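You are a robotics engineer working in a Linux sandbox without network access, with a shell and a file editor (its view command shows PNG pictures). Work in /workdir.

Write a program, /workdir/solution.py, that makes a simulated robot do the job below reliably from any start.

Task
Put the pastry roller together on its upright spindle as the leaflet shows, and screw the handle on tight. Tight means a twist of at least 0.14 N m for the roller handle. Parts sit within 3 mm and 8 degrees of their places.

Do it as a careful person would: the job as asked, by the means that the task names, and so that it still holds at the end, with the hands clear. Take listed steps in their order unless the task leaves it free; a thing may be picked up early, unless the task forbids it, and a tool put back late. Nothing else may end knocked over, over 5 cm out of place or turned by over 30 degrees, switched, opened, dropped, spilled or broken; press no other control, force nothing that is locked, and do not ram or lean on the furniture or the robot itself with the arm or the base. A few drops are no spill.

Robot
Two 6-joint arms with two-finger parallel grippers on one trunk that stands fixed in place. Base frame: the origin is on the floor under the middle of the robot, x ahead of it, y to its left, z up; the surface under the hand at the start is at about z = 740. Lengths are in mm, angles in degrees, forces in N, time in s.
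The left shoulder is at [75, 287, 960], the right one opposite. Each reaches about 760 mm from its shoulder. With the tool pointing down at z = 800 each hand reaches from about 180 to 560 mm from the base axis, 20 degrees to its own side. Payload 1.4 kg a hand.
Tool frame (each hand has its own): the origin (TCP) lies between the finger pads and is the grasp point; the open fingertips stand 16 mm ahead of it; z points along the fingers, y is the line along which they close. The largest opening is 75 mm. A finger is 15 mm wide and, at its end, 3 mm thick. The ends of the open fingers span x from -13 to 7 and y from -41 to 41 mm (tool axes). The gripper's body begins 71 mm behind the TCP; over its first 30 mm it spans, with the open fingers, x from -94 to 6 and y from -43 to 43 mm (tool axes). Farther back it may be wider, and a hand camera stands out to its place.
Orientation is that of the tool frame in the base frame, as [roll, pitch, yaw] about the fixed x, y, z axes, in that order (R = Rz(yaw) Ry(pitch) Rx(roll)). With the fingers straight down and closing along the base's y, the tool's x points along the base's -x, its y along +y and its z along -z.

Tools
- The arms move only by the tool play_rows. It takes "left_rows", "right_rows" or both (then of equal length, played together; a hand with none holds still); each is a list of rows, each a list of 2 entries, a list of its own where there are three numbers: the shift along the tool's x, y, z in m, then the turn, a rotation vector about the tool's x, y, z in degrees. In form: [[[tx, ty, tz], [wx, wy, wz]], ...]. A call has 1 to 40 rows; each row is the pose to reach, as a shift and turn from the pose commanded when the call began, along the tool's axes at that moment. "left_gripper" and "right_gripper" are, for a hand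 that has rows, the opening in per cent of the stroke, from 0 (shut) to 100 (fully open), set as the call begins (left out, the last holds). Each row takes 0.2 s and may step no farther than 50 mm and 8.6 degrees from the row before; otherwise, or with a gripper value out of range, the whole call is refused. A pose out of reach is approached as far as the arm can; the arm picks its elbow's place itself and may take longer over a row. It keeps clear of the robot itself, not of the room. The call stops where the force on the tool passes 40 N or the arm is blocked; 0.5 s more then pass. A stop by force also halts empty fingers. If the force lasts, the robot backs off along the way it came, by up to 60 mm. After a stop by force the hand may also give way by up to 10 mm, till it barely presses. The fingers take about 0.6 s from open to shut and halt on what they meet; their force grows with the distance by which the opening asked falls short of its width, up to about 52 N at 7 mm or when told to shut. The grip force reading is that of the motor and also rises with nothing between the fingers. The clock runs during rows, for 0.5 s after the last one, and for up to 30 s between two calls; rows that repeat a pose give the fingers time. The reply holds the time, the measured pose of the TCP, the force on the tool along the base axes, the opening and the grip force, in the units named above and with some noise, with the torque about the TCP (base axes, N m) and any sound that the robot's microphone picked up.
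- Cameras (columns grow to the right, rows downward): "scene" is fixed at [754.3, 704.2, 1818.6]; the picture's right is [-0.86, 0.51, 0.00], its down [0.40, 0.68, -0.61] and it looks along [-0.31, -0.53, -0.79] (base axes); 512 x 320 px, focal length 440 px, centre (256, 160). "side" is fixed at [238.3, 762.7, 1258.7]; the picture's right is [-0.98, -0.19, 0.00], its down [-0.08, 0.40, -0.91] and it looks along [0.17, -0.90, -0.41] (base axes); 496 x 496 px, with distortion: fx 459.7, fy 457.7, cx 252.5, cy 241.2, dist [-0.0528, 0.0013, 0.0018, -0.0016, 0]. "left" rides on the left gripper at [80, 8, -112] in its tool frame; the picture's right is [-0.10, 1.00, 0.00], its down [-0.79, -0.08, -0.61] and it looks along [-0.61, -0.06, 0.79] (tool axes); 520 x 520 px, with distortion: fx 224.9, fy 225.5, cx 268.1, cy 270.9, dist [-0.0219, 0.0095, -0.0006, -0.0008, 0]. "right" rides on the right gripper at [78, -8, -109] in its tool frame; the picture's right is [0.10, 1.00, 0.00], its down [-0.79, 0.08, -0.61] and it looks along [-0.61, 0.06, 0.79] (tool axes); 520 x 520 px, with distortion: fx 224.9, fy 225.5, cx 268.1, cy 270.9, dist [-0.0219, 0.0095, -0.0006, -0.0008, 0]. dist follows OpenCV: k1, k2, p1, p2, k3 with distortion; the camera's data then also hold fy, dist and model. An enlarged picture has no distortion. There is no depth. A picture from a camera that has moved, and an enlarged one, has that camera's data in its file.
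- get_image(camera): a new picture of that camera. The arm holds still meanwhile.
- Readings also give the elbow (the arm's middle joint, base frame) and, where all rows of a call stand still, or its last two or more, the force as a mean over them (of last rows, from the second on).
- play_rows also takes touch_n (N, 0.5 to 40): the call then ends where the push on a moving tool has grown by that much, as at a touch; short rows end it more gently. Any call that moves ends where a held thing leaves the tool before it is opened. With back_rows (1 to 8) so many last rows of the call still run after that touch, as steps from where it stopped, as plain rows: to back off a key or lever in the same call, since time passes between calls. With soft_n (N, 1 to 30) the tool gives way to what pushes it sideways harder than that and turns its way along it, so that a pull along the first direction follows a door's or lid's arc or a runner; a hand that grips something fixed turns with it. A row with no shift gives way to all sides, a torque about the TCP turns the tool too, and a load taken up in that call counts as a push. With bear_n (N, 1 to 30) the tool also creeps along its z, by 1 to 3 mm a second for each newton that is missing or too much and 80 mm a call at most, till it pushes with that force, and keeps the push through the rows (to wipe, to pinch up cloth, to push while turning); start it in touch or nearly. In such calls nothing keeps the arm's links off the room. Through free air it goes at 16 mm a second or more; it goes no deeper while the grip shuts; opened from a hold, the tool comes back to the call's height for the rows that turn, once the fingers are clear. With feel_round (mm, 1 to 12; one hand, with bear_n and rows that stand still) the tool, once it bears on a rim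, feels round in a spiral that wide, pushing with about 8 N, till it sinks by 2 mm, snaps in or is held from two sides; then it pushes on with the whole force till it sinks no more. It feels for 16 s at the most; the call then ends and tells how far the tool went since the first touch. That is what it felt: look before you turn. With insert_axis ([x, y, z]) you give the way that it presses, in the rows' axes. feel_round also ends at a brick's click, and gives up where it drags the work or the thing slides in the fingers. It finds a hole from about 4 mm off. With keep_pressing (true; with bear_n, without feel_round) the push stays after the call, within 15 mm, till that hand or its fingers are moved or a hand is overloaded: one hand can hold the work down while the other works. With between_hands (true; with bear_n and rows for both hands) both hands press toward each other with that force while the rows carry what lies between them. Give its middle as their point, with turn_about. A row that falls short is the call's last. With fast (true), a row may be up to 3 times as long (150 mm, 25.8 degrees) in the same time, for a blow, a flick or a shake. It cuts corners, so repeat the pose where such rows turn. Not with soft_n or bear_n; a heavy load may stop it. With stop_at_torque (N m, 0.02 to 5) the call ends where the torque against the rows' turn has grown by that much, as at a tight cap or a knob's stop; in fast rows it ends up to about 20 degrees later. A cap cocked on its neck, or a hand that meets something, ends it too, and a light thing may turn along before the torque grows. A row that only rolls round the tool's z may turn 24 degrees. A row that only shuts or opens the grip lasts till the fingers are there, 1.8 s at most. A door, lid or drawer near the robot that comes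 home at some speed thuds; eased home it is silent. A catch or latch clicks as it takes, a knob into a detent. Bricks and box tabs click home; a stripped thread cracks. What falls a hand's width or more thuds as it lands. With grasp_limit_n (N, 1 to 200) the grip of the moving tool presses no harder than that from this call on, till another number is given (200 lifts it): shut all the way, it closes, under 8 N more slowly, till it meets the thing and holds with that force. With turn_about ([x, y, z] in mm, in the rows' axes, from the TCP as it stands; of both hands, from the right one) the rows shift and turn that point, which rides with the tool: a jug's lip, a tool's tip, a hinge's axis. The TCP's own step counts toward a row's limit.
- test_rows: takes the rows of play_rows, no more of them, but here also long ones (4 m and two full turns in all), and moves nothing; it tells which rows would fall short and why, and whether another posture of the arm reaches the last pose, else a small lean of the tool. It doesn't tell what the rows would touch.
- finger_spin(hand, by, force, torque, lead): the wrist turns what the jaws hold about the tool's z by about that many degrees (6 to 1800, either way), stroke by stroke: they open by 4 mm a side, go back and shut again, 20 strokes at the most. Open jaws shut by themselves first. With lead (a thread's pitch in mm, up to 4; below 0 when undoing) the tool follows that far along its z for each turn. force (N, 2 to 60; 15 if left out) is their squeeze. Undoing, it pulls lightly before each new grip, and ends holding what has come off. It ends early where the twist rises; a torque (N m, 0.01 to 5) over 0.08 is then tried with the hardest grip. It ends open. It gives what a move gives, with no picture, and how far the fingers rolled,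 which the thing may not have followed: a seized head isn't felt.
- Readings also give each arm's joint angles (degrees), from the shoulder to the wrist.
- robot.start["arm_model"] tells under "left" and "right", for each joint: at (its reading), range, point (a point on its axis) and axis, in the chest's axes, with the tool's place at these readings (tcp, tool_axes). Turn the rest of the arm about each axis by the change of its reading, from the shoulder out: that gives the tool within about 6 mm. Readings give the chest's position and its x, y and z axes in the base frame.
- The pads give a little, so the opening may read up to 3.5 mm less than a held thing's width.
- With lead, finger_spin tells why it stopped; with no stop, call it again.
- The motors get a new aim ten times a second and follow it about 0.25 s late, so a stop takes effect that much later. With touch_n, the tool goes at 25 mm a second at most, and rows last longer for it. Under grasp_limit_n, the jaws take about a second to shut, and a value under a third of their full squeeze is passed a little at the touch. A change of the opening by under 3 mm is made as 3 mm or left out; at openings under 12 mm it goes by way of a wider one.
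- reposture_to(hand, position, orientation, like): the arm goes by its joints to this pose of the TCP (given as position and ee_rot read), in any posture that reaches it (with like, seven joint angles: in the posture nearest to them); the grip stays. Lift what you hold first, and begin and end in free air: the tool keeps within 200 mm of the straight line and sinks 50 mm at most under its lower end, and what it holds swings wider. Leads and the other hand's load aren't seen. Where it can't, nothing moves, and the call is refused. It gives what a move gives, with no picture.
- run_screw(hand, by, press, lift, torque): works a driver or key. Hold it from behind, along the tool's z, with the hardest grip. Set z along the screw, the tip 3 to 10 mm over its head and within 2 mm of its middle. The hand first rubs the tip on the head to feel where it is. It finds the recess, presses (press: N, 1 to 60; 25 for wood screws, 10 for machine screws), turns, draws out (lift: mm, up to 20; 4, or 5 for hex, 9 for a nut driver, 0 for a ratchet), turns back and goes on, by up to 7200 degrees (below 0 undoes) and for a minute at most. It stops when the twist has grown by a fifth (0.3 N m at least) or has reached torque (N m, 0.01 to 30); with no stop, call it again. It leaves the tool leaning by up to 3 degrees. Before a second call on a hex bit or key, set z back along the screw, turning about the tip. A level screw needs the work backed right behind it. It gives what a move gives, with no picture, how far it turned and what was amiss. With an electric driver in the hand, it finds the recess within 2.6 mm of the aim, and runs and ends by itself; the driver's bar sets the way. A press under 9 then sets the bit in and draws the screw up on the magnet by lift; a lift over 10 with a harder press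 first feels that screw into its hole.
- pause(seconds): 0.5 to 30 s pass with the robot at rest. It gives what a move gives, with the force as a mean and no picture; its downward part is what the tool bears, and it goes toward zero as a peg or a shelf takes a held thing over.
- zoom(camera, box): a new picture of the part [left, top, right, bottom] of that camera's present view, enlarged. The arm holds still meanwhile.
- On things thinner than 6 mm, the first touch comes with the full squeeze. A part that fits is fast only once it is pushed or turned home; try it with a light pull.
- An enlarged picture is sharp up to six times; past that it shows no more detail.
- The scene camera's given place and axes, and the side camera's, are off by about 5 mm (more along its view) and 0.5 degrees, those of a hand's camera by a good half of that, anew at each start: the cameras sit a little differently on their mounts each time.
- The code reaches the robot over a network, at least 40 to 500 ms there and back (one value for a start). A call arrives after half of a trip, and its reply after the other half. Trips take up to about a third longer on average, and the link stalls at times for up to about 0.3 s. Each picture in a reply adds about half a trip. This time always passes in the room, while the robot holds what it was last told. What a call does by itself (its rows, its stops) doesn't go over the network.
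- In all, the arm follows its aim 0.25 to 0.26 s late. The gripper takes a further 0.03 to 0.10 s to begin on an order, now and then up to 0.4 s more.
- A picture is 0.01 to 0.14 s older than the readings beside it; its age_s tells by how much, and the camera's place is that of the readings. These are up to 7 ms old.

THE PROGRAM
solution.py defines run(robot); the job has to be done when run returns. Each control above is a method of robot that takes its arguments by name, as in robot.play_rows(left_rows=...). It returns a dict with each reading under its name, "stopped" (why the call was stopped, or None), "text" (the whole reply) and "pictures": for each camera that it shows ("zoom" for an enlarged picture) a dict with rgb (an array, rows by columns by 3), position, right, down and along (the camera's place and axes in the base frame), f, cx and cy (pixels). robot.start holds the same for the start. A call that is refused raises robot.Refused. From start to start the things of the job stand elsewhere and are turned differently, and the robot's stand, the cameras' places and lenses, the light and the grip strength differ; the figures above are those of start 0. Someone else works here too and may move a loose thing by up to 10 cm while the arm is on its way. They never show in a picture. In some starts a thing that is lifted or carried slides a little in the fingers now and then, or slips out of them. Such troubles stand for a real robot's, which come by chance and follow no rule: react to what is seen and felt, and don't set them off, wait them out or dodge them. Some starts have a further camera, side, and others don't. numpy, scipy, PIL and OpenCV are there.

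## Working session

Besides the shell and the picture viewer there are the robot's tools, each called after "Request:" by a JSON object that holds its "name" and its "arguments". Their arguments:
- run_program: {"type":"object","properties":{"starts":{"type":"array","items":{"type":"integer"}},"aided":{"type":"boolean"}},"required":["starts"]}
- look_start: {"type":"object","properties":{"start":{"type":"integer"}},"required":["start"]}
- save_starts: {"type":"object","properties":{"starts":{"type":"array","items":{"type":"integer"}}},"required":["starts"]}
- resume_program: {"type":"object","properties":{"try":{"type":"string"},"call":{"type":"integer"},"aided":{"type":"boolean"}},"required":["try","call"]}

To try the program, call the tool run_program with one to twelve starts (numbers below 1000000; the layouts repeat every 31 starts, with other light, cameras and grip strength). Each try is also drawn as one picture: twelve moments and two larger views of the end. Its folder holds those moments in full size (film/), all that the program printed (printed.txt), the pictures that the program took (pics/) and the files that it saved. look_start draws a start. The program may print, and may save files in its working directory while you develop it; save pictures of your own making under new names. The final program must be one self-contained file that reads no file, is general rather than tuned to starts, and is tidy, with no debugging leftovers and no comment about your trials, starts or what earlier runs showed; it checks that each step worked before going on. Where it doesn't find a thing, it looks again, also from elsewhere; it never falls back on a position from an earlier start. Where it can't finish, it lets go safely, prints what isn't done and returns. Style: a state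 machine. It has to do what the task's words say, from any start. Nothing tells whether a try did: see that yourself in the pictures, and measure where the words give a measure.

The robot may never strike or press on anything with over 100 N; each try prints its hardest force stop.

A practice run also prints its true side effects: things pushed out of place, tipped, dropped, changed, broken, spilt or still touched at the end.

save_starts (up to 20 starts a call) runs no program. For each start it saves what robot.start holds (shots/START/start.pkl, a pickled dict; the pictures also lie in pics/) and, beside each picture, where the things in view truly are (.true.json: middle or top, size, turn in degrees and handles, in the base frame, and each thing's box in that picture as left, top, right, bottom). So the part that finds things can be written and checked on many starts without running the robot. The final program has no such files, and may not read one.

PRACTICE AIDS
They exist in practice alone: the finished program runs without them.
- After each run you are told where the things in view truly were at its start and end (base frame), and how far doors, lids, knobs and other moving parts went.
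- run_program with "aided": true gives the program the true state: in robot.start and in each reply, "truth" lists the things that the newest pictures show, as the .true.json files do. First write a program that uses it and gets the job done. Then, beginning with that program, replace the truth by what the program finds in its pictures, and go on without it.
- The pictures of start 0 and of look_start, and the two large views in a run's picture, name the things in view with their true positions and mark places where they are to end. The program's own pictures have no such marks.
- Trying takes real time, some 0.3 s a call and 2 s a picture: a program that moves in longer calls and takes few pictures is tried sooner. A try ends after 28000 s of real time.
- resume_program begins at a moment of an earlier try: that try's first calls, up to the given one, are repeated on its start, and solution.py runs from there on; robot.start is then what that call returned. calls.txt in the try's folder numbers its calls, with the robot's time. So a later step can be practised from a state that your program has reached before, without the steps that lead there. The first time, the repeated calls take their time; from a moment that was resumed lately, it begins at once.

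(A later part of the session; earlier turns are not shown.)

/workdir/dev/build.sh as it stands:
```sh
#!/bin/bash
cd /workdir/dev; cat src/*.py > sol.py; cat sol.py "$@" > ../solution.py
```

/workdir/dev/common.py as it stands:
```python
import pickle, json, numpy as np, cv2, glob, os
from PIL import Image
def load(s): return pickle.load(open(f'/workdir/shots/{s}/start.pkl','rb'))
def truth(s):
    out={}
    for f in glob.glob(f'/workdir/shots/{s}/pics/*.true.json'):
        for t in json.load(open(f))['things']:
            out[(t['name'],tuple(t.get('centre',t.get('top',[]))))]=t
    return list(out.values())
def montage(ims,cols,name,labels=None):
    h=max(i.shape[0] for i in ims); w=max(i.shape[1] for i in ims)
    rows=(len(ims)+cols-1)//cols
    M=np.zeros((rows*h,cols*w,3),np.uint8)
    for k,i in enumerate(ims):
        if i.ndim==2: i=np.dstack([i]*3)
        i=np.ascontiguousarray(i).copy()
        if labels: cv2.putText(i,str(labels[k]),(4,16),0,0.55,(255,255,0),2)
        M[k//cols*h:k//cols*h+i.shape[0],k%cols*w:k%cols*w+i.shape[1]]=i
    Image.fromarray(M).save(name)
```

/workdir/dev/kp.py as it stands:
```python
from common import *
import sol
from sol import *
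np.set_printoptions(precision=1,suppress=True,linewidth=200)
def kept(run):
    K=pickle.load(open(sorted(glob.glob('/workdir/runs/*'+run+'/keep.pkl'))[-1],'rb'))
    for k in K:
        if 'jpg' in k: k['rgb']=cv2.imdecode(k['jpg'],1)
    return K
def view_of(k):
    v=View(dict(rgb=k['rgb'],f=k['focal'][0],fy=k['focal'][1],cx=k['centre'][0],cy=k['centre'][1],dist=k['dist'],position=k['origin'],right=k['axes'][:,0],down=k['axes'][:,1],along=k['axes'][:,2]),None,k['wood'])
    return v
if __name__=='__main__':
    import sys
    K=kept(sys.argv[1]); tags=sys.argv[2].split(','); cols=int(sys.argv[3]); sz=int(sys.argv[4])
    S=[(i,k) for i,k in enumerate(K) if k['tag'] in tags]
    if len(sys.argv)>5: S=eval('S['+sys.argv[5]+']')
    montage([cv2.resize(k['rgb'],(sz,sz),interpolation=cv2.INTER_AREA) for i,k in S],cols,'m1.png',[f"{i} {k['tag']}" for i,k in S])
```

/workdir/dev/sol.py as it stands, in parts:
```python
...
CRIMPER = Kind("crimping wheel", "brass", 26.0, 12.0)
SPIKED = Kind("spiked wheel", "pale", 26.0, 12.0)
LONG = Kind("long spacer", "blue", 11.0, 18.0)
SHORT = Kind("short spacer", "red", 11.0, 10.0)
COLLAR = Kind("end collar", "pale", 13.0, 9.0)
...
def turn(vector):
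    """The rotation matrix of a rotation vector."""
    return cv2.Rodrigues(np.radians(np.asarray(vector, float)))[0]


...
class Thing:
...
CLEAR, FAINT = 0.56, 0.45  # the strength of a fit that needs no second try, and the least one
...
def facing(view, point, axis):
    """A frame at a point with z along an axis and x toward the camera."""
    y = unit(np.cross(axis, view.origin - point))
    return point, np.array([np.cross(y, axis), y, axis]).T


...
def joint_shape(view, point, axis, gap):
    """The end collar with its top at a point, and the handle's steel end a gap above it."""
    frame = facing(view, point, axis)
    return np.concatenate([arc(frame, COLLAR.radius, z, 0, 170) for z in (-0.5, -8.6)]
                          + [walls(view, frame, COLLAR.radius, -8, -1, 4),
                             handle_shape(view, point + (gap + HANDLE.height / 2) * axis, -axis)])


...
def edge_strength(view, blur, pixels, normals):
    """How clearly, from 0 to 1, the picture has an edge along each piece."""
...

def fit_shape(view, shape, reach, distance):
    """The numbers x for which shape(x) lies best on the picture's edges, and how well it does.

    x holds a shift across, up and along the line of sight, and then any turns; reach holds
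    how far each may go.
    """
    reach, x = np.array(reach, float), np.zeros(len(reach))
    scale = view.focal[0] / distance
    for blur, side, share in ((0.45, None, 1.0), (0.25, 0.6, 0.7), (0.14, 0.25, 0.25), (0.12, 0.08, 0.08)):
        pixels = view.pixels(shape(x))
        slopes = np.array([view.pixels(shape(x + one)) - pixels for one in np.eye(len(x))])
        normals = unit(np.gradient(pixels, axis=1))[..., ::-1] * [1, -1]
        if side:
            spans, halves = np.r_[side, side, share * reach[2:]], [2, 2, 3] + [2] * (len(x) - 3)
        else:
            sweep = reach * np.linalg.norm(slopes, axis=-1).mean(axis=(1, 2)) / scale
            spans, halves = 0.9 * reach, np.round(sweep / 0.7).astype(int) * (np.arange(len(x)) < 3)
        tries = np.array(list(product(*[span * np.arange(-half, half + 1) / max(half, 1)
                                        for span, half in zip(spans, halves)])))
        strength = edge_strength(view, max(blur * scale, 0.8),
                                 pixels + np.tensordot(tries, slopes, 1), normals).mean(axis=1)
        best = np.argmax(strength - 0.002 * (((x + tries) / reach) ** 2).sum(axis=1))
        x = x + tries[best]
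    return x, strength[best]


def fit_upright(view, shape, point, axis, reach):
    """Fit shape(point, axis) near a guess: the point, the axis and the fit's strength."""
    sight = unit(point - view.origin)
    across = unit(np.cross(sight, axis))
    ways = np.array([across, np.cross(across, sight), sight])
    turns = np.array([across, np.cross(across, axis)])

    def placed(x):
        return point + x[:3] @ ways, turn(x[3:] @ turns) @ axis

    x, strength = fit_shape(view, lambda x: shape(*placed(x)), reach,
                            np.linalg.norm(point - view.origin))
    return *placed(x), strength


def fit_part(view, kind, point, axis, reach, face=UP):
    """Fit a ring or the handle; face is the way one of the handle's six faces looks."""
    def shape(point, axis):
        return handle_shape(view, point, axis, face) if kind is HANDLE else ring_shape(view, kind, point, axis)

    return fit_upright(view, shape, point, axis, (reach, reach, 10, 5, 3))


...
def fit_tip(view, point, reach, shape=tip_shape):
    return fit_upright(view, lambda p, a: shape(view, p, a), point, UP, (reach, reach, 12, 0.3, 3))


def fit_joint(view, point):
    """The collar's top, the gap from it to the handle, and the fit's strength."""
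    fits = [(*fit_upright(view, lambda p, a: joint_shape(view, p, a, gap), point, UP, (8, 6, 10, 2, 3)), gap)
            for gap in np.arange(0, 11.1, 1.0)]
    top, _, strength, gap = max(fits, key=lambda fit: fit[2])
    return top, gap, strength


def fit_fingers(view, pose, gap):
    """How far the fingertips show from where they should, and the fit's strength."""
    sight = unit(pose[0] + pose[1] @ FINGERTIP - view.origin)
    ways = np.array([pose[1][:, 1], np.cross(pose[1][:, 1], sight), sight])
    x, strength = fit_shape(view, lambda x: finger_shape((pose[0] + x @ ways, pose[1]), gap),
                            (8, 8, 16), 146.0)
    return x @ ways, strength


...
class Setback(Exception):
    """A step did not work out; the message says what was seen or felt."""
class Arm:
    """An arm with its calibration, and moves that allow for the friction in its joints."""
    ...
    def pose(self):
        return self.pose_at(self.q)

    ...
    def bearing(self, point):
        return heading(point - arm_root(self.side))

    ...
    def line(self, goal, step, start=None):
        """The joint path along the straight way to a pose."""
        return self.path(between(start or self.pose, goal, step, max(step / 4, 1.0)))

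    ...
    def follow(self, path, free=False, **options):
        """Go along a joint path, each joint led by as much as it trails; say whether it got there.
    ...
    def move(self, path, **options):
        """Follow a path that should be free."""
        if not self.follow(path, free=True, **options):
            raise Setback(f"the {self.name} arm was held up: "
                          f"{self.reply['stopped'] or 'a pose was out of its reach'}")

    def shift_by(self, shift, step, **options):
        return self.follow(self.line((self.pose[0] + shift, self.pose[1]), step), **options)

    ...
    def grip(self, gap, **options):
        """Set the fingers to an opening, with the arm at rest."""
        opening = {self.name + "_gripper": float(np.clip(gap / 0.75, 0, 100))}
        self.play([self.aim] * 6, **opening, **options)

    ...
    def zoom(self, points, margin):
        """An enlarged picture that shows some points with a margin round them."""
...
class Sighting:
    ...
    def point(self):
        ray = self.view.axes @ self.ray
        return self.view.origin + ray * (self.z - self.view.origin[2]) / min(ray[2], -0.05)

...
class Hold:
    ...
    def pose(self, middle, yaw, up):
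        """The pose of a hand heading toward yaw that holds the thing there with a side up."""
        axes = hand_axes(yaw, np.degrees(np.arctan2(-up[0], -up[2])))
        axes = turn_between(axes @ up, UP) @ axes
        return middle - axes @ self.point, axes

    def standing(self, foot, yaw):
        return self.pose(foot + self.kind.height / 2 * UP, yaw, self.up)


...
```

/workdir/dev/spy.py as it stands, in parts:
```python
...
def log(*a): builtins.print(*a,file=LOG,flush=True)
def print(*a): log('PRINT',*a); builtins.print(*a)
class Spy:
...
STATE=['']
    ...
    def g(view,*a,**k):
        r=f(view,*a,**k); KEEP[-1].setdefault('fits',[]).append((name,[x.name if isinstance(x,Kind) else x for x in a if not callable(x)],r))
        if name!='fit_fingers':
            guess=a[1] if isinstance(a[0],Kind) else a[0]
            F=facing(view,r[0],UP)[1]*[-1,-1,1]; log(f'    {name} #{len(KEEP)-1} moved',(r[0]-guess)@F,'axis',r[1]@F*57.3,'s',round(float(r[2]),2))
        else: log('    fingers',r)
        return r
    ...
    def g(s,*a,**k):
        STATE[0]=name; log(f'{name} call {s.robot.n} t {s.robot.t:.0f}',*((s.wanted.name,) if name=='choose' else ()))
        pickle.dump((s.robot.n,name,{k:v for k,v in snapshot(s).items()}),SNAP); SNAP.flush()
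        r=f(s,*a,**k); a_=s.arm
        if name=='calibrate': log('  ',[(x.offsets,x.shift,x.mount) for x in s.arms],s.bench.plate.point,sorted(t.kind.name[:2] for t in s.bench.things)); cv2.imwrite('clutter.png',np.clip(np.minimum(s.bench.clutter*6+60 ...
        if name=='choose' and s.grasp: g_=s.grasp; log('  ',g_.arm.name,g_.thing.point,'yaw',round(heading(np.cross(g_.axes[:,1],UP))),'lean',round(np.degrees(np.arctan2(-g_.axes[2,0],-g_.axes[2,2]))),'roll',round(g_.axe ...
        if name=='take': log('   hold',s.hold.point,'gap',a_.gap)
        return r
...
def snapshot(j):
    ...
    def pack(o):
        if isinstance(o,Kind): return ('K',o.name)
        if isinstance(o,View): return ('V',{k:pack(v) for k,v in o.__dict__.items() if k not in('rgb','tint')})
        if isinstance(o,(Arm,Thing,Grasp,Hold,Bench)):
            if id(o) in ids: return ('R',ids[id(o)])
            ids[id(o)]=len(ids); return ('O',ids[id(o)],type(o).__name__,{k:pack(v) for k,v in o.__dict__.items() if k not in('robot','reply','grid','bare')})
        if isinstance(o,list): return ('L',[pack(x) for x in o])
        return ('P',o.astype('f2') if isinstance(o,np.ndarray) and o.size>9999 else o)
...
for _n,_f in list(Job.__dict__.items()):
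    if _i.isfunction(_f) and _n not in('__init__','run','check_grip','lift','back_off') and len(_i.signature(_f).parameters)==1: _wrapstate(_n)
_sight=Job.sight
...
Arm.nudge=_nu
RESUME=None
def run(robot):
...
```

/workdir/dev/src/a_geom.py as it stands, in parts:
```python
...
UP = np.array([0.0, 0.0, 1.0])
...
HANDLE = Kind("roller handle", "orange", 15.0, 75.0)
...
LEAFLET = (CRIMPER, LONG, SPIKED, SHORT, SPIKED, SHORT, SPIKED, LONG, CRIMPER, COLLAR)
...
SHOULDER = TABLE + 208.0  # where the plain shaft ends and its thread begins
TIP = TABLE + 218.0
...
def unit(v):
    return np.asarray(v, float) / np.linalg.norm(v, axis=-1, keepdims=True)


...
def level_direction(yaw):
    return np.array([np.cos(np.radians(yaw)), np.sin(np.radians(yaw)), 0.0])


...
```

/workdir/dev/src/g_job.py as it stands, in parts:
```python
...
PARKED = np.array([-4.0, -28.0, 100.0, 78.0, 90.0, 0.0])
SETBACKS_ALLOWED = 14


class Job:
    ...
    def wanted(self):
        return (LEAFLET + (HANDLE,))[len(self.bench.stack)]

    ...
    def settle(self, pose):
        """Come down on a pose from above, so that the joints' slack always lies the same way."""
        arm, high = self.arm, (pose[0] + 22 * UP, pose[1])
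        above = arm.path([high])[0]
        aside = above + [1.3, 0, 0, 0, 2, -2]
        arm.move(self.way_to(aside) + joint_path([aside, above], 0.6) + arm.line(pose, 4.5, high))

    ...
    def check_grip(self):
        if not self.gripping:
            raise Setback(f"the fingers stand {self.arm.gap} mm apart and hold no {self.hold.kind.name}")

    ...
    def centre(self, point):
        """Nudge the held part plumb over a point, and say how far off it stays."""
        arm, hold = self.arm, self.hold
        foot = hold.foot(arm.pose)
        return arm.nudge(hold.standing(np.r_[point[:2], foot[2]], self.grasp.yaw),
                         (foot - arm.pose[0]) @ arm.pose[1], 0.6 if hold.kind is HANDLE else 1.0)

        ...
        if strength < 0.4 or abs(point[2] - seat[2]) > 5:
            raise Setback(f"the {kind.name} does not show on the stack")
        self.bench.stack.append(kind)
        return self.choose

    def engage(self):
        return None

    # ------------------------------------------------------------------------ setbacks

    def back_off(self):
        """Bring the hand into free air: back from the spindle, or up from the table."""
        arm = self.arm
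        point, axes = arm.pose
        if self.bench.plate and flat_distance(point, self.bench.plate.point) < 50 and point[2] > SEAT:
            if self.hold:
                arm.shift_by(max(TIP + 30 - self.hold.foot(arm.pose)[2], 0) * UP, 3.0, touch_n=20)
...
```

```bash
cd /workdir/dev; python - <<'E'
s=open('src/g_job.py').read()
old=s[s.index("    def engage(self):"):s.index("    # ------------------------------------------------------------------------ setbacks")]
new='''    # ------------------------------------------------------------------------ screwing the handle on

    def see_joint(self):
        """The collar's top, and the gap that is left between it and the handle."""
        top = self.arm.tip + (SHOULDER - TIP) * UP
        top, gap, strength = fit_joint(self.arm.zoom([top - 12 * UP, top + 22 * UP], 18), top)
        if strength < FAINT:
            raise Setback("the handle does not show on the spindle")
        return top, gap

    def swing(self, feet, yaws, step):
        """The path on which the hand goes round the spindle from one heading to another."""
        shares = np.linspace(0, 1, int(abs(yaws[1] - yaws[0]) / step) + 2)[1:]
        return self.arm.path([self.hold.standing(feet[0] + share * (feet[1] - feet[0]),
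                                                 yaws[0] + share * (yaws[1] - yaws[0]))
                              for share in shares])

    @property
    def stroke(self):
        """The headings from which and to which the hand turns the handle."""
        return self.grasp.yaw, 2 * self.arm.bearing(self.bench.plate.point) - self.grasp.yaw

    def engage(self):
        """Set the handle on the tip, give it a first turn, and try with a light pull if it caught."""
        arm, hold, yaw = self.arm, self.hold, self.grasp.yaw
        for ahead in (0, 2, -2, 4, -4):
            aim = arm.tip + ahead * level_direction(yaw)
            if ahead:
                self.settle(hold.standing(aim + 8 * UP, yaw))
                self.centre(aim)
            arm.follow(arm.line(hold.standing(aim - 7 * UP, yaw), 1.5), touch_n=18)
            self.check_grip()
            if self.see_joint()[1] < 8.5:
                break
        else:
            raise Setback("the handle did not go over the spindle's tip")
        foot = hold.foot(arm.pose) - 4 * UP
        arm.follow(self.swing((foot, foot), self.stroke, 5.0))
        low = arm.pose[0][2]
        for _ in range(3):
            if arm.pose[0][2] < low + 4:
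                arm.shift_by((low + 9 - arm.pose[0][2]) * UP, 2.0, touch_n=12)
        self.check_grip()
        if self.see_joint()[1] > 8.5:
            raise Setback("the handle's thread did not catch")
        arm.shift_by((low - arm.pose[0][2]) * UP, 2.0, touch_n=12)
        hold.point, hold.axis = np.array([hold.point[0], 0, 2.5]), unit(hold.axis * [1, 0, 1])
        self.bench.stack.append(HANDLE)
        self.tops, self.slips = ([], []), 0
        return self.regrip

    def regrip(self):
        """Let go of the handle, swing back round it and take it again, lightly."""
        arm, (first, last) = self.arm, self.stroke
        arm.grip(56)
        top, gap = self.see_joint()
        self.tops[1].append(top)
        if self.slips >= 2:
            if gap > 0.5:
                raise Setback(f"the handle sticks {gap} mm short of the collar")
            return self.finish
        arm.move(self.swing((top + gap * UP, np.mean(self.tops[0] or [top], axis=0) + gap * UP),
                            (last, first), 7.5))
        top, gap = self.see_joint()
        self.tops[0].append(top)
        self.centre(top)
        arm.grip(0, grasp_limit_n=TIGHTENING_GRIP)
        self.check_grip()
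        self.feet = [np.mean(tops, axis=0) + (gap - 2) * UP for tops in self.tops]
        return self.screw

    def screw(self):
        """One stroke.  Once the handle is tight, its corners press the fingers apart and slip by."""
        arm, gaps = self.arm, []
        path = self.swing(self.feet, self.stroke, 5.0)
        for piece in (path[:-9], path[-9:-6], path[-6:-3], path[-3:]):
            arm.follow(piece)
            gaps.append(arm.gap)
        self.slips = self.slips + 1 if np.ptp(gaps) > 1.4 else 0
        return self.regrip

    def finish(self):
        return None

'''
s=s.replace(old,new)
s=s.replace("SETBACKS_ALLOWED = 14","SETBACKS_ALLOWED = 14\nTIGHTENING_GRIP = 10.0")
s=s.replace("return (LEAFLET + (HANDLE,))[len(self.bench.stack)]","return (LEAFLET + (HANDLE,) * 2)[len(self.bench.stack)]")
open('src/g_job.py','w').write(s)
s=open('spy.py').read()
s=s.replace("RESUME=None","""_fj=fit_joint
QUIET=[0]
def fit_joint(v,p):
    r=_fj(v,p); j=JOB[0]; a=j.arm; T=j.robot.truth
    log('    joint #%d'%(len(KEEP)-1),r[0]-p,'gap',r[1],'s',round(float(r[2]),2),'F',a.reply[a.name+'_contact_force'],[(t['centre'],t['yaw'],t['tilt']) for t in T if t['name'] in('roller handle','roller spindle')]); return r
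_follow=Arm.follow
def _fo(s,*a,**k):
    r=_follow(s,*a,**k)
    if STATE[0]=='screw': log('    gap',s.gap,'grip',s.reply[s.name+'_grip_force'],'F',s.reply[s.name+'_contact_force'],'Tz',s.reply[s.name+'_ft_torque'][2])
    return r
Arm.follow=_fo
RESUME=None""")
s=s.replace("'lift','back_off')","'lift','back_off','see_joint')")
s=s.replace("        if isinstance(o,list): return","        if isinstance(o,list) and not (o and isinstance(o[0],np.ndarray)): return")
open('spy.py','w').write(s)
E
echo "RESUME=('020_start2',235,'give_up','choose')
Job.recover=lambda s:None" > q4.py; ./build.sh spy.py q4.py
```

```text
(no output)
```

Request:
{"name": "resume_program", "arguments": {"try": "020_start2", "call": 235, "aided": true}}

```text
start 2: the program ran to its end; ended at 1107 s after 182 calls; force stops 0; side effects: none; picture: runs/023_start2/film.png
truly, at the start (base frame, mm): crimping wheel middle [310.0, 3.0, 746.0], turned 60.0 degrees; long spacer middle [480.0, 148.0, 749.0], turned -96.0 degrees; spiked wheel middle [467.0, 37.0, 746.0], turned 58.0 degrees; short spacer middle [381.0, -317.0, 745.0], turned 141.0 degrees; spiked wheel middle [374.0, 147.0, 746.0], turned 130.0 degrees; short spacer middle [487.0, -67.0, 745.0], turned 166.0 degrees; spiked wheel middle [281.0, -100.0, 746.0], turned 71.0 degrees; long spacer middle [343.0, -385.0, 749.0], turned 57.0 degrees; crimping wheel middle [467.0, -205.0, 746.0], turned 28.0 degrees; end collar middle [587.0, -162.0, 744.0], turned -116.0 degrees; roller handle middle [291.0, -288.0, 754.0], turned -124.0 degrees; short card divider middle [348.0, 367.0, 766.0], turned 2.0 degrees; roller spindle middle [407.0, -70.0, 853.0], turned -88.0 degrees; short card divider middle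 [349.0, 331.0, 766.0], turned 2.0 degrees; mooncake tin lid middle [461.0, 583.0, 851.0], turned to 112.0 degrees (shut 0.0, open 112.0); short card divider middle [351.0, 295.0, 766.0], turned 2.0 degrees
truly, at the end (base frame, mm): crimping wheel middle [407.0, -70.0, 829.0], turned 44.0 degrees; long spacer middle [407.0, -70.0, 917.0], turned -134.0 degrees; spiked wheel middle [407.0, -70.0, 902.0], turned 42.0 degrees; short spacer middle [407.0, -70.0, 870.0], turned 176.0 degrees; spiked wheel middle [407.0, -70.0, 881.0], turned 111.0 degrees; short spacer middle [407.0, -70.0, 891.0], turned 159.0 degrees; spiked wheel middle [407.0, -70.0, 859.0], turned 62.0 degrees; long spacer middle [407.0, -70.0, 844.0], turned 104.0 degrees; crimping wheel middle [407.0, -70.0, 932.0], turned 47.0 degrees; end collar middle [407.0, -70.0, 943.0], turned -103.0 degrees; roller handle middle [407.0, -70.0, 987.0], turned -82.0 degrees; roller spindle middle [407.0, -70.0, 853.0], turned -87.0 degrees; short card divider middle [349.0, 331.0, 766.0], turned 2.0 degrees; short card divider middle [351.0, 295.0, 766.0], turned 2.0 degrees; short card divider middle [348.0, 367.0, 766.0], turned 2.0 degrees; long card divider middle [352.0, 259.0, 766.0], turned 2.0 degrees
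truly, parts that move: mooncake tin lid turns from 0 (shut) to 112 (open) degrees: 112 at the start, 112 to 112 on the way, 112 at the end
Setback: the handle sticks 2.0 mm short of the collar
```

```bash
cd /workdir/dev && cut -c1-170 ../runs/023_start2/log.txt | head -50; echo ...; tail -32 ../runs/023_start2/log.txt | cut -c1-170
```

```text
choose call 235 t 0 roller handle
   right [ 286.9 -297.9  754. ] yaw -120 lean -10 roll 0 gap 54.0 syaw 98
approach call 235 t 0
    fit_part #1 moved [-1.9 -0.1 -0.5] axis [-56.3  10.4   1.3] s 0.61
take call 239 t 619
    settle 1 [-1.8  0.2 -1.8]
    nudge 1 1.0
    STOP 242 stopped in row 13 (right hand): the force on the tool changed by as much as was asked; the commanded pose now lies on the row's line, as far along as 
    fit_part #2 moved [-0.3 -0.4  0.2] axis [-56.7   7.9  -0.7] s 0.66
   hold [5.9 0.  6.5] gap 29.0
align call 245 t 633
    settle 4 [-0.8  1.3  2.4]
    fit_part #3 moved [-0.3 -0.4  0.1] axis [  0.8  -0.4 -57.3] s 0.73
    fit_tip #3 moved [ 5.5 -0.2  1.5] axis [-0.1  2.  57.3] s 0.7
    ERR roller right [-2.6 -1.2  1.5] miss [-3.9 -0.2 21. ] tilt [-0.8  0.4]
    nudge 4 1.3
    settle 1 [ 1.5 -1.4  5. ]
    fit_part #4 moved [ 0.3  0.3 -0.1] axis [ -1.3  -0.7 -57.3] s 0.75
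    fit_tip #4 moved [-1.  -0.1  0.2] axis [-0.1  1.7 57.3] s 0.69
    ERR roller right [-1.2 -0.8  0.2] miss [-1.1 -1.4 15.7] tilt [1.3 0.8]
    nudge 1 0.6
engage call 257 t 660
    joint #5 [ 2.   2.3 -0.2] gap 10.0 s 0.58 F [-4.1, 1.9, 1.0] [([407.0, -68.0, 995.0], -81.0, 2), ([406.0, -69.0, 853.0], -88.0, 0)]
    settle 1 [-0.9 -0.1  5.8]
    nudge 0 0.5
    joint #6 [ 1.1  4.3 -0.3] gap 10.0 s 0.67 F [-0.1, -0.4, 2.8] [([408.0, -66.0, 995.0], -82.0, 1), ([407.0, -69.0, 853.0], -88.0, 1)]
    settle 1 [ 1.7  1.2 -0.3]
    nudge 4 1.3
    joint #7 [ 2.7 -1.1 -0.2] gap 10.0 s 0.66 F [1.2, -1.7, 1.6] [([410.0, -72.0, 995.0], -82.0, 1), ([408.0, -69.0, 853.0], -88.0, 1)]
    settle 1 [ 2.4 -0.3  6.4]
    nudge 4 0.9
    joint #8 [ 0.6  2.8 -0.6] gap 7.0 s 0.74 F [1.8, -3.1, 3.8] [([408.0, -68.0, 992.0], -82.0, 1), ([407.0, -69.0, 853.0], -87.0, 1)]
    joint #9 [ 2.6 -0.8  2.2] gap 7.0 s 0.7 F [0.8, -0.4, -7.2] [([408.0, -64.0, 992.0], 148.0, 2), ([407.0, -68.0, 854.0], -88.0, 2)]
regrip call 282 t 731
    joint #10 [ 1.6 -5.1  0.9] gap 7.0 s 0.69 F [1.7, -3.1, 0.4] [([406.0, -70.0, 992.0], 148.0, 0), ([406.0, -70.0, 853.0], -88.0, 0)]
    joint #11 [ 0.8 -0.4  0.2] gap 7.0 s 0.74 F [-6.8, 2.2, -0.1] [([406.0, -70.0, 992.0], 148.0, 0), ([406.0, -70.0, 853.0], -88.0, 0)]
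    nudge 4 0.3
screw call 291 t 754
    gap 28.8 grip 10.6 F [-3.1, -4.7, 1.4] Tz 0.1
    gap 28.8 grip 10.7 F [-2.5, -4.4, -0.5] Tz 0.11
    gap 28.8 grip 11.2 F [-1.4, -4.1, 1.4] Tz 0.08
    gap 28.6 grip 10.2 F [-0.1, -7.0, 0.7] Tz 0.03
regrip call 295 t 765
    joint #12 [ 0.6 -4.1  0.1] gap 6.0 s 0.66 F [-0.8, -4.5, 0.0] [([406.0, -70.0, 991.0], 15.0, 0), ([406.0, -70.0, 853.0], -88.0, 0)]
    joint #13 [ 0.2 -0.5 -0.2] gap 6.0 s 0.72 F [-5.2, 2.1, -0.1] [([406.0, -70.0, 991.0], 16.0, 0), ([406.0, -70.0, 853.0], -88.0, 0)]
    nudge 1 0.3
screw call 301 t 785
    gap 25.9 grip 8.2 F [-3.1, -3.3, 0.0] Tz 0.1
    gap 25.9 grip 7.5 F [-1.3, -3.6, 0.4] Tz 0.11
    gap 25.9 grip 8.5 F [-1.8, -5.3, -0.2] Tz 0.08
...
    gap 25.9 grip 10.9 F [1.5, -6.2, -1.0] Tz 0.05
regrip call 380 t 1010
    joint #28 [ 1.5 -4.8  0.5] gap 3.0 s 0.73 F [0.0, -6.8, -0.2] [([406.0, -70.0, 988.0], 118.0, 0), ([406.0, -70.0, 853.0], -89.0, 0)]
    joint #29 [-0.1 -0.3 -0.1] gap 3.0 s 0.75 F [-6.1, 2.7, -0.3] [([406.0, -70.0, 988.0], 119.0, 0), ([406.0, -70.0, 853.0], -88.0, 0)]
    nudge 1 0.2
screw call 386 t 1029
    gap 25.9 grip 10.5 F [-2.2, -3.2, 0.1] Tz 0.11
    gap 25.9 grip 10.2 F [-2.8, -4.7, 0.0] Tz 0.1
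    gap 25.9 grip 10.9 F [-0.9, -4.6, -0.3] Tz 0.12
    gap 25.9 grip 10.8 F [1.5, -6.9, 0.1] Tz 0.06
regrip call 390 t 1040
    joint #30 [ 2.6 -5.5  0.6] gap 3.0 s 0.69 F [-0.6, -4.9, -0.6] [([406.0, -70.0, 987.0], -2.0, 0), ([406.0, -70.0, 853.0], -89.0, 0)]
    joint #31 [0.2 0.3 0. ] gap 3.0 s 0.71 F [-6.0, 3.1, -1.2] [([406.0, -70.0, 987.0], -1.0, 0), ([406.0, -70.0, 853.0], -88.0, 0)]
    nudge 4 2.1
screw call 399 t 1063
    gap 25.9 grip 10.6 F [-2.1, -4.0, -0.1] Tz 0.25
    gap 26.2 grip 12.7 F [-1.3, -5.2, 0.4] Tz 0.4
    gap 28.6 grip 11.4 F [-1.2, -5.7, 0.0] Tz 0.3
    gap 28.8 grip 9.2 F [0.2, -5.1, 0.4] Tz 0.06
regrip call 403 t 1073
    joint #32 [ 0.9 -4.6  0.3] gap 2.0 s 0.7 F [-0.2, -7.4, -0.5] [([406.0, -70.0, 987.0], -84.0, 0), ([406.0, -70.0, 853.0], -89.0, 0)]
    joint #33 [-0.1 -0.9  0.1] gap 2.0 s 0.74 F [-5.9, 2.0, -0.2] [([406.0, -70.0, 987.0], -83.0, 0), ([406.0, -70.0, 853.0], -88.0, 0)]
    nudge 3 0.5
screw call 411 t 1095
    gap 26.4 grip 9.6 F [-2.2, -4.1, 0.4] Tz 0.13
    gap 26.4 grip 10.1 F [-0.2, -5.2, 0.4] Tz 0.38
    gap 28.1 grip 11.6 F [0.4, -5.2, 0.9] Tz 0.28
    gap 27.4 grip 8.6 F [1.5, -6.9, 0.4] Tz 0.03
regrip call 415 t 1105
    joint #34 [ 1.5 -4.9  0.5] gap 2.0 s 0.72 F [-0.8, -5.2, 0.4] [([407.0, -70.0, 987.0], -82.0, 0), ([407.0, -70.0, 853.0], -87.0, 0)]
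PRINT Setback: the handle sticks 2.0 mm short of the collar
END 2261 s real 35 pics
```

```bash
cd /workdir/dev; cp sol.py sol_old.py; python - <<'E'
s=open('src/b_zoom.py').read()
old=s[s.index("def fit_shape("):s.index("def fit_part(")]
new='''def fit_shape(view, shape, reach, distance):
    """The numbers x for which shape(x) lies best on the picture's edges, and how well it does.

    x holds a shift across, up and along the line of sight, then two turns, then any length
    of the shape's own; reach holds how far each may go.
    """
    reach, x = np.array(reach, float), np.zeros(len(reach))
    scale = view.focal[0] / distance
    for blur, side, share in ((0.45, None, 1.0), (0.25, 0.6, 0.7), (0.14, 0.25, 0.25), (0.12, 0.08, 0.08)):
        pixels = view.pixels(shape(x))
        slopes = np.array([view.pixels(shape(x + one)) - pixels for one in np.eye(len(x))])
        normals = unit(np.gradient(pixels, axis=1))[..., ::-1] * [1, -1]
        blur = max(blur * scale, 0.8)
        if side is None:  # search the whole reach, without the turns
            halves = np.round(reach * np.linalg.norm(slopes, axis=-1).mean(axis=(1, 2)) / scale / 0.7)
            halves[3:5] = 0
            tries = lattice(0.9 * reach, halves)
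            strength = np.concatenate([
                edge_strength(view, blur, pixels + np.tensordot(some, slopes, 1), normals).mean(axis=1)
                for some in np.array_split(tries, len(tries) // 4000 + 1)])
        else:  # refine, with each piece moving only across itself
            spans = np.r_[side, side, share * reach[2:5], np.full(len(x[5:]), side)]
            tries = lattice(spans, [2, 2, 3, 2, 2, 2][:len(x)])
            moves = np.round(tries @ (slopes * normals).sum(axis=-1).mean(axis=-1) * 4).astype(int)
            most = abs(moves).max()
            profiles = edge_strength(view, blur, pixels + np.multiply.outer(
                np.arange(-most, most + 1) / 4, normals), normals)
            strength = np.take_along_axis(profiles, moves + most, axis=0).mean(axis=1)
        best = np.argmax(strength - 0.002 * (((x + tries) / reach) ** 2).sum(axis=1))
        x = x + tries[best]
    return x, strength[best]


def fit_upright(view, shape, point, axis, reach):
    """Fit shape(point, axis, ...) near a guess: these arguments, and then the fit's strength."""
    sight = unit(point - view.origin)
    across = unit(np.cross(sight, axis))
    ways = np.array([across, np.cross(across, sight), sight])
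    turns = np.array([across, np.cross(across, axis)])

    def placed(x):
        return point + x[:3] @ ways, turn(x[3:5] @ turns) @ axis, *x[5:]

    x, strength = fit_shape(view, lambda x: shape(*placed(x)), reach,
                            np.linalg.norm(point - view.origin))
    return *placed(x), strength


'''
s=s.replace(old,new)
s=s.replace('''def fit_shape(''','''def lattice(spans, halves):
    """All combinations of evenly spaced numbers, so many each side of zero up to a span."""
    steps = [span * np.arange(-half, half + 1) / max(half, 1) for span, half in zip(spans, halves)]
    return np.stack(np.meshgrid(*steps), axis=-1).reshape(-1, len(steps))


def fit_shape(''')
old=s[s.index("    fits = [(*fit_upright(view, lambda p, a: joint_shape"):s.index("def fit_fingers(")]
new='''    top, _, gap, strength = fit_upright(view, lambda p, a, gap: joint_shape(view, p, a, 6 + gap),
                                        point, UP, (8, 5, 10, 2, 3, 5.5))
    return top, 6 + gap, strength


'''
s=s.replace(old,new)
open('src/b_zoom.py','w').write(s)
E
./build.sh spy.py; cat > t21.py <<'E'
from kp import *
import sol_old,time,sys
from collections import defaultdict
KN={k.name:k for k in (CRIMPER,SPIKED,LONG,SHORT,COLLAR,HANDLE)}
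E=defaultdict(list); tt=[]
for run in sys.argv[1:]:
  for k in kept(run):
    if k['tag']=='align' and len(k.get('fits',[]))==2 and k['truth']:
        v=view_of(k); (n,a,r),(n2,a2,r2)=k['fits']; kind=KN[a[0]]; t0=time.time()
        if kind is HANDLE: continue
        f=fit_part(v,kind,a[1],a[2],a[3]); g=fit_tip(v,*a2[:2]); tt.append(time.time()-t0)
        c=min((np.array(t['centre']) for t in k['truth'] if t['name']==kind.name),key=lambda p:-p[2]); sp=[np.array(t['centre'])+105*UP for t in k['truth'] if 'spindle' in t['name']]
        if not sp: continue
        F=facing(v,g[0],UP)[1]*[-1,-1,1]; e=(f[0]-g[0]-c+sp[0])@F; e0=(r[0]-r2[0]-c+sp[0])@F
        if abs(e[2])<8: E[kind.name].append(np.r_[e,e0,f[2]*10,r[2]*10,g[2]*10,r2[2]*10])
for n,e in E.items(): e=np.array(e); print(n,len(e),'mean',e.mean(0),'sd',e.std(0)[:6])
print(np.mean(tt))
E
python t21.py 020_start0 020_start2 020_start6; python - <<'E'
from kp import *
import time
K=kept('023_start2'); t0=time.time()
for i in(5,7,8,9,10,11,12,20,28,30,33,34):
    k=K[i]; v=view_of(k); r=fit_joint(v,np.array([408,-72,949.])); T={t['name']:t for t in k['truth']}
    print(i,r[0],round(r[1],1),round(r[2],2),T['roller handle']['centre'][2]-T['roller spindle']['centre'][2]-132.5)
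print((time.time()-t0)/12)
E
```

```text
crimping wheel 10 mean [-0.4  0.1  0.9 -1.2  0.1  1.4  6.5  6.5  6.4  6.4] sd [1.3 0.5 0.9 1.5 0.5 0.9]
long spacer 10 mean [0.7 0.4 0.4 0.7 0.4 0.5 6.6 6.6 6.7 6.7] sd [0.8 0.4 0.4 0.9 0.4 0.5]
spiked wheel 22 mean [ 0.2  0.1  0.1 -0.4  0.1  0.4  6.6  6.6  6.6  6.6] sd [1.2 0.5 0.9 1.3 0.5 0.8]
short spacer 12 mean [ 0.9 -0.1  0.2  1.1 -0.1  0.   6.8  6.8  7.1  7.1] sd [0.9 0.3 0.7 0.9 0.3 0.6]
end collar 2 mean [ 1.4 -0.1 -0.4 -0.  -0.1  0.9  7.6  7.6  5.9  5.9] sd [1.  0.2 0.8 0.  0.2 0.2]
0.08797888170208848
5 [410.7 -69.8 950.2] 9.8 0.59 9.5
7 [411.  -71.7 950.3] 10.3 0.66 9.5
8 [408.9 -67.8 950. ] 7.3 0.77 6.5
9 [410.8 -71.8 952.6] 6.9 0.7 5.5
10 [409.3 -75.8 951.3] 6.6 0.68 6.5
11 [409.3 -71.6 950.5] 6.8 0.74 6.5
12 [410.3 -75.8 950.6] 6.5 0.7 5.5
20 [410.2 -76.5 951. ] 4.7 0.72 4.5
28 [410.2 -76.  950.9] 3.1 0.73 2.5
30 [410.4 -76.3 951.1] 2.7 0.73 1.5
33 [408.3 -71.8 950.4] 2.4 0.77 1.5
34 [410.  -76.  950.9] 2.4 0.75 1.5
0.7740011612574259
```

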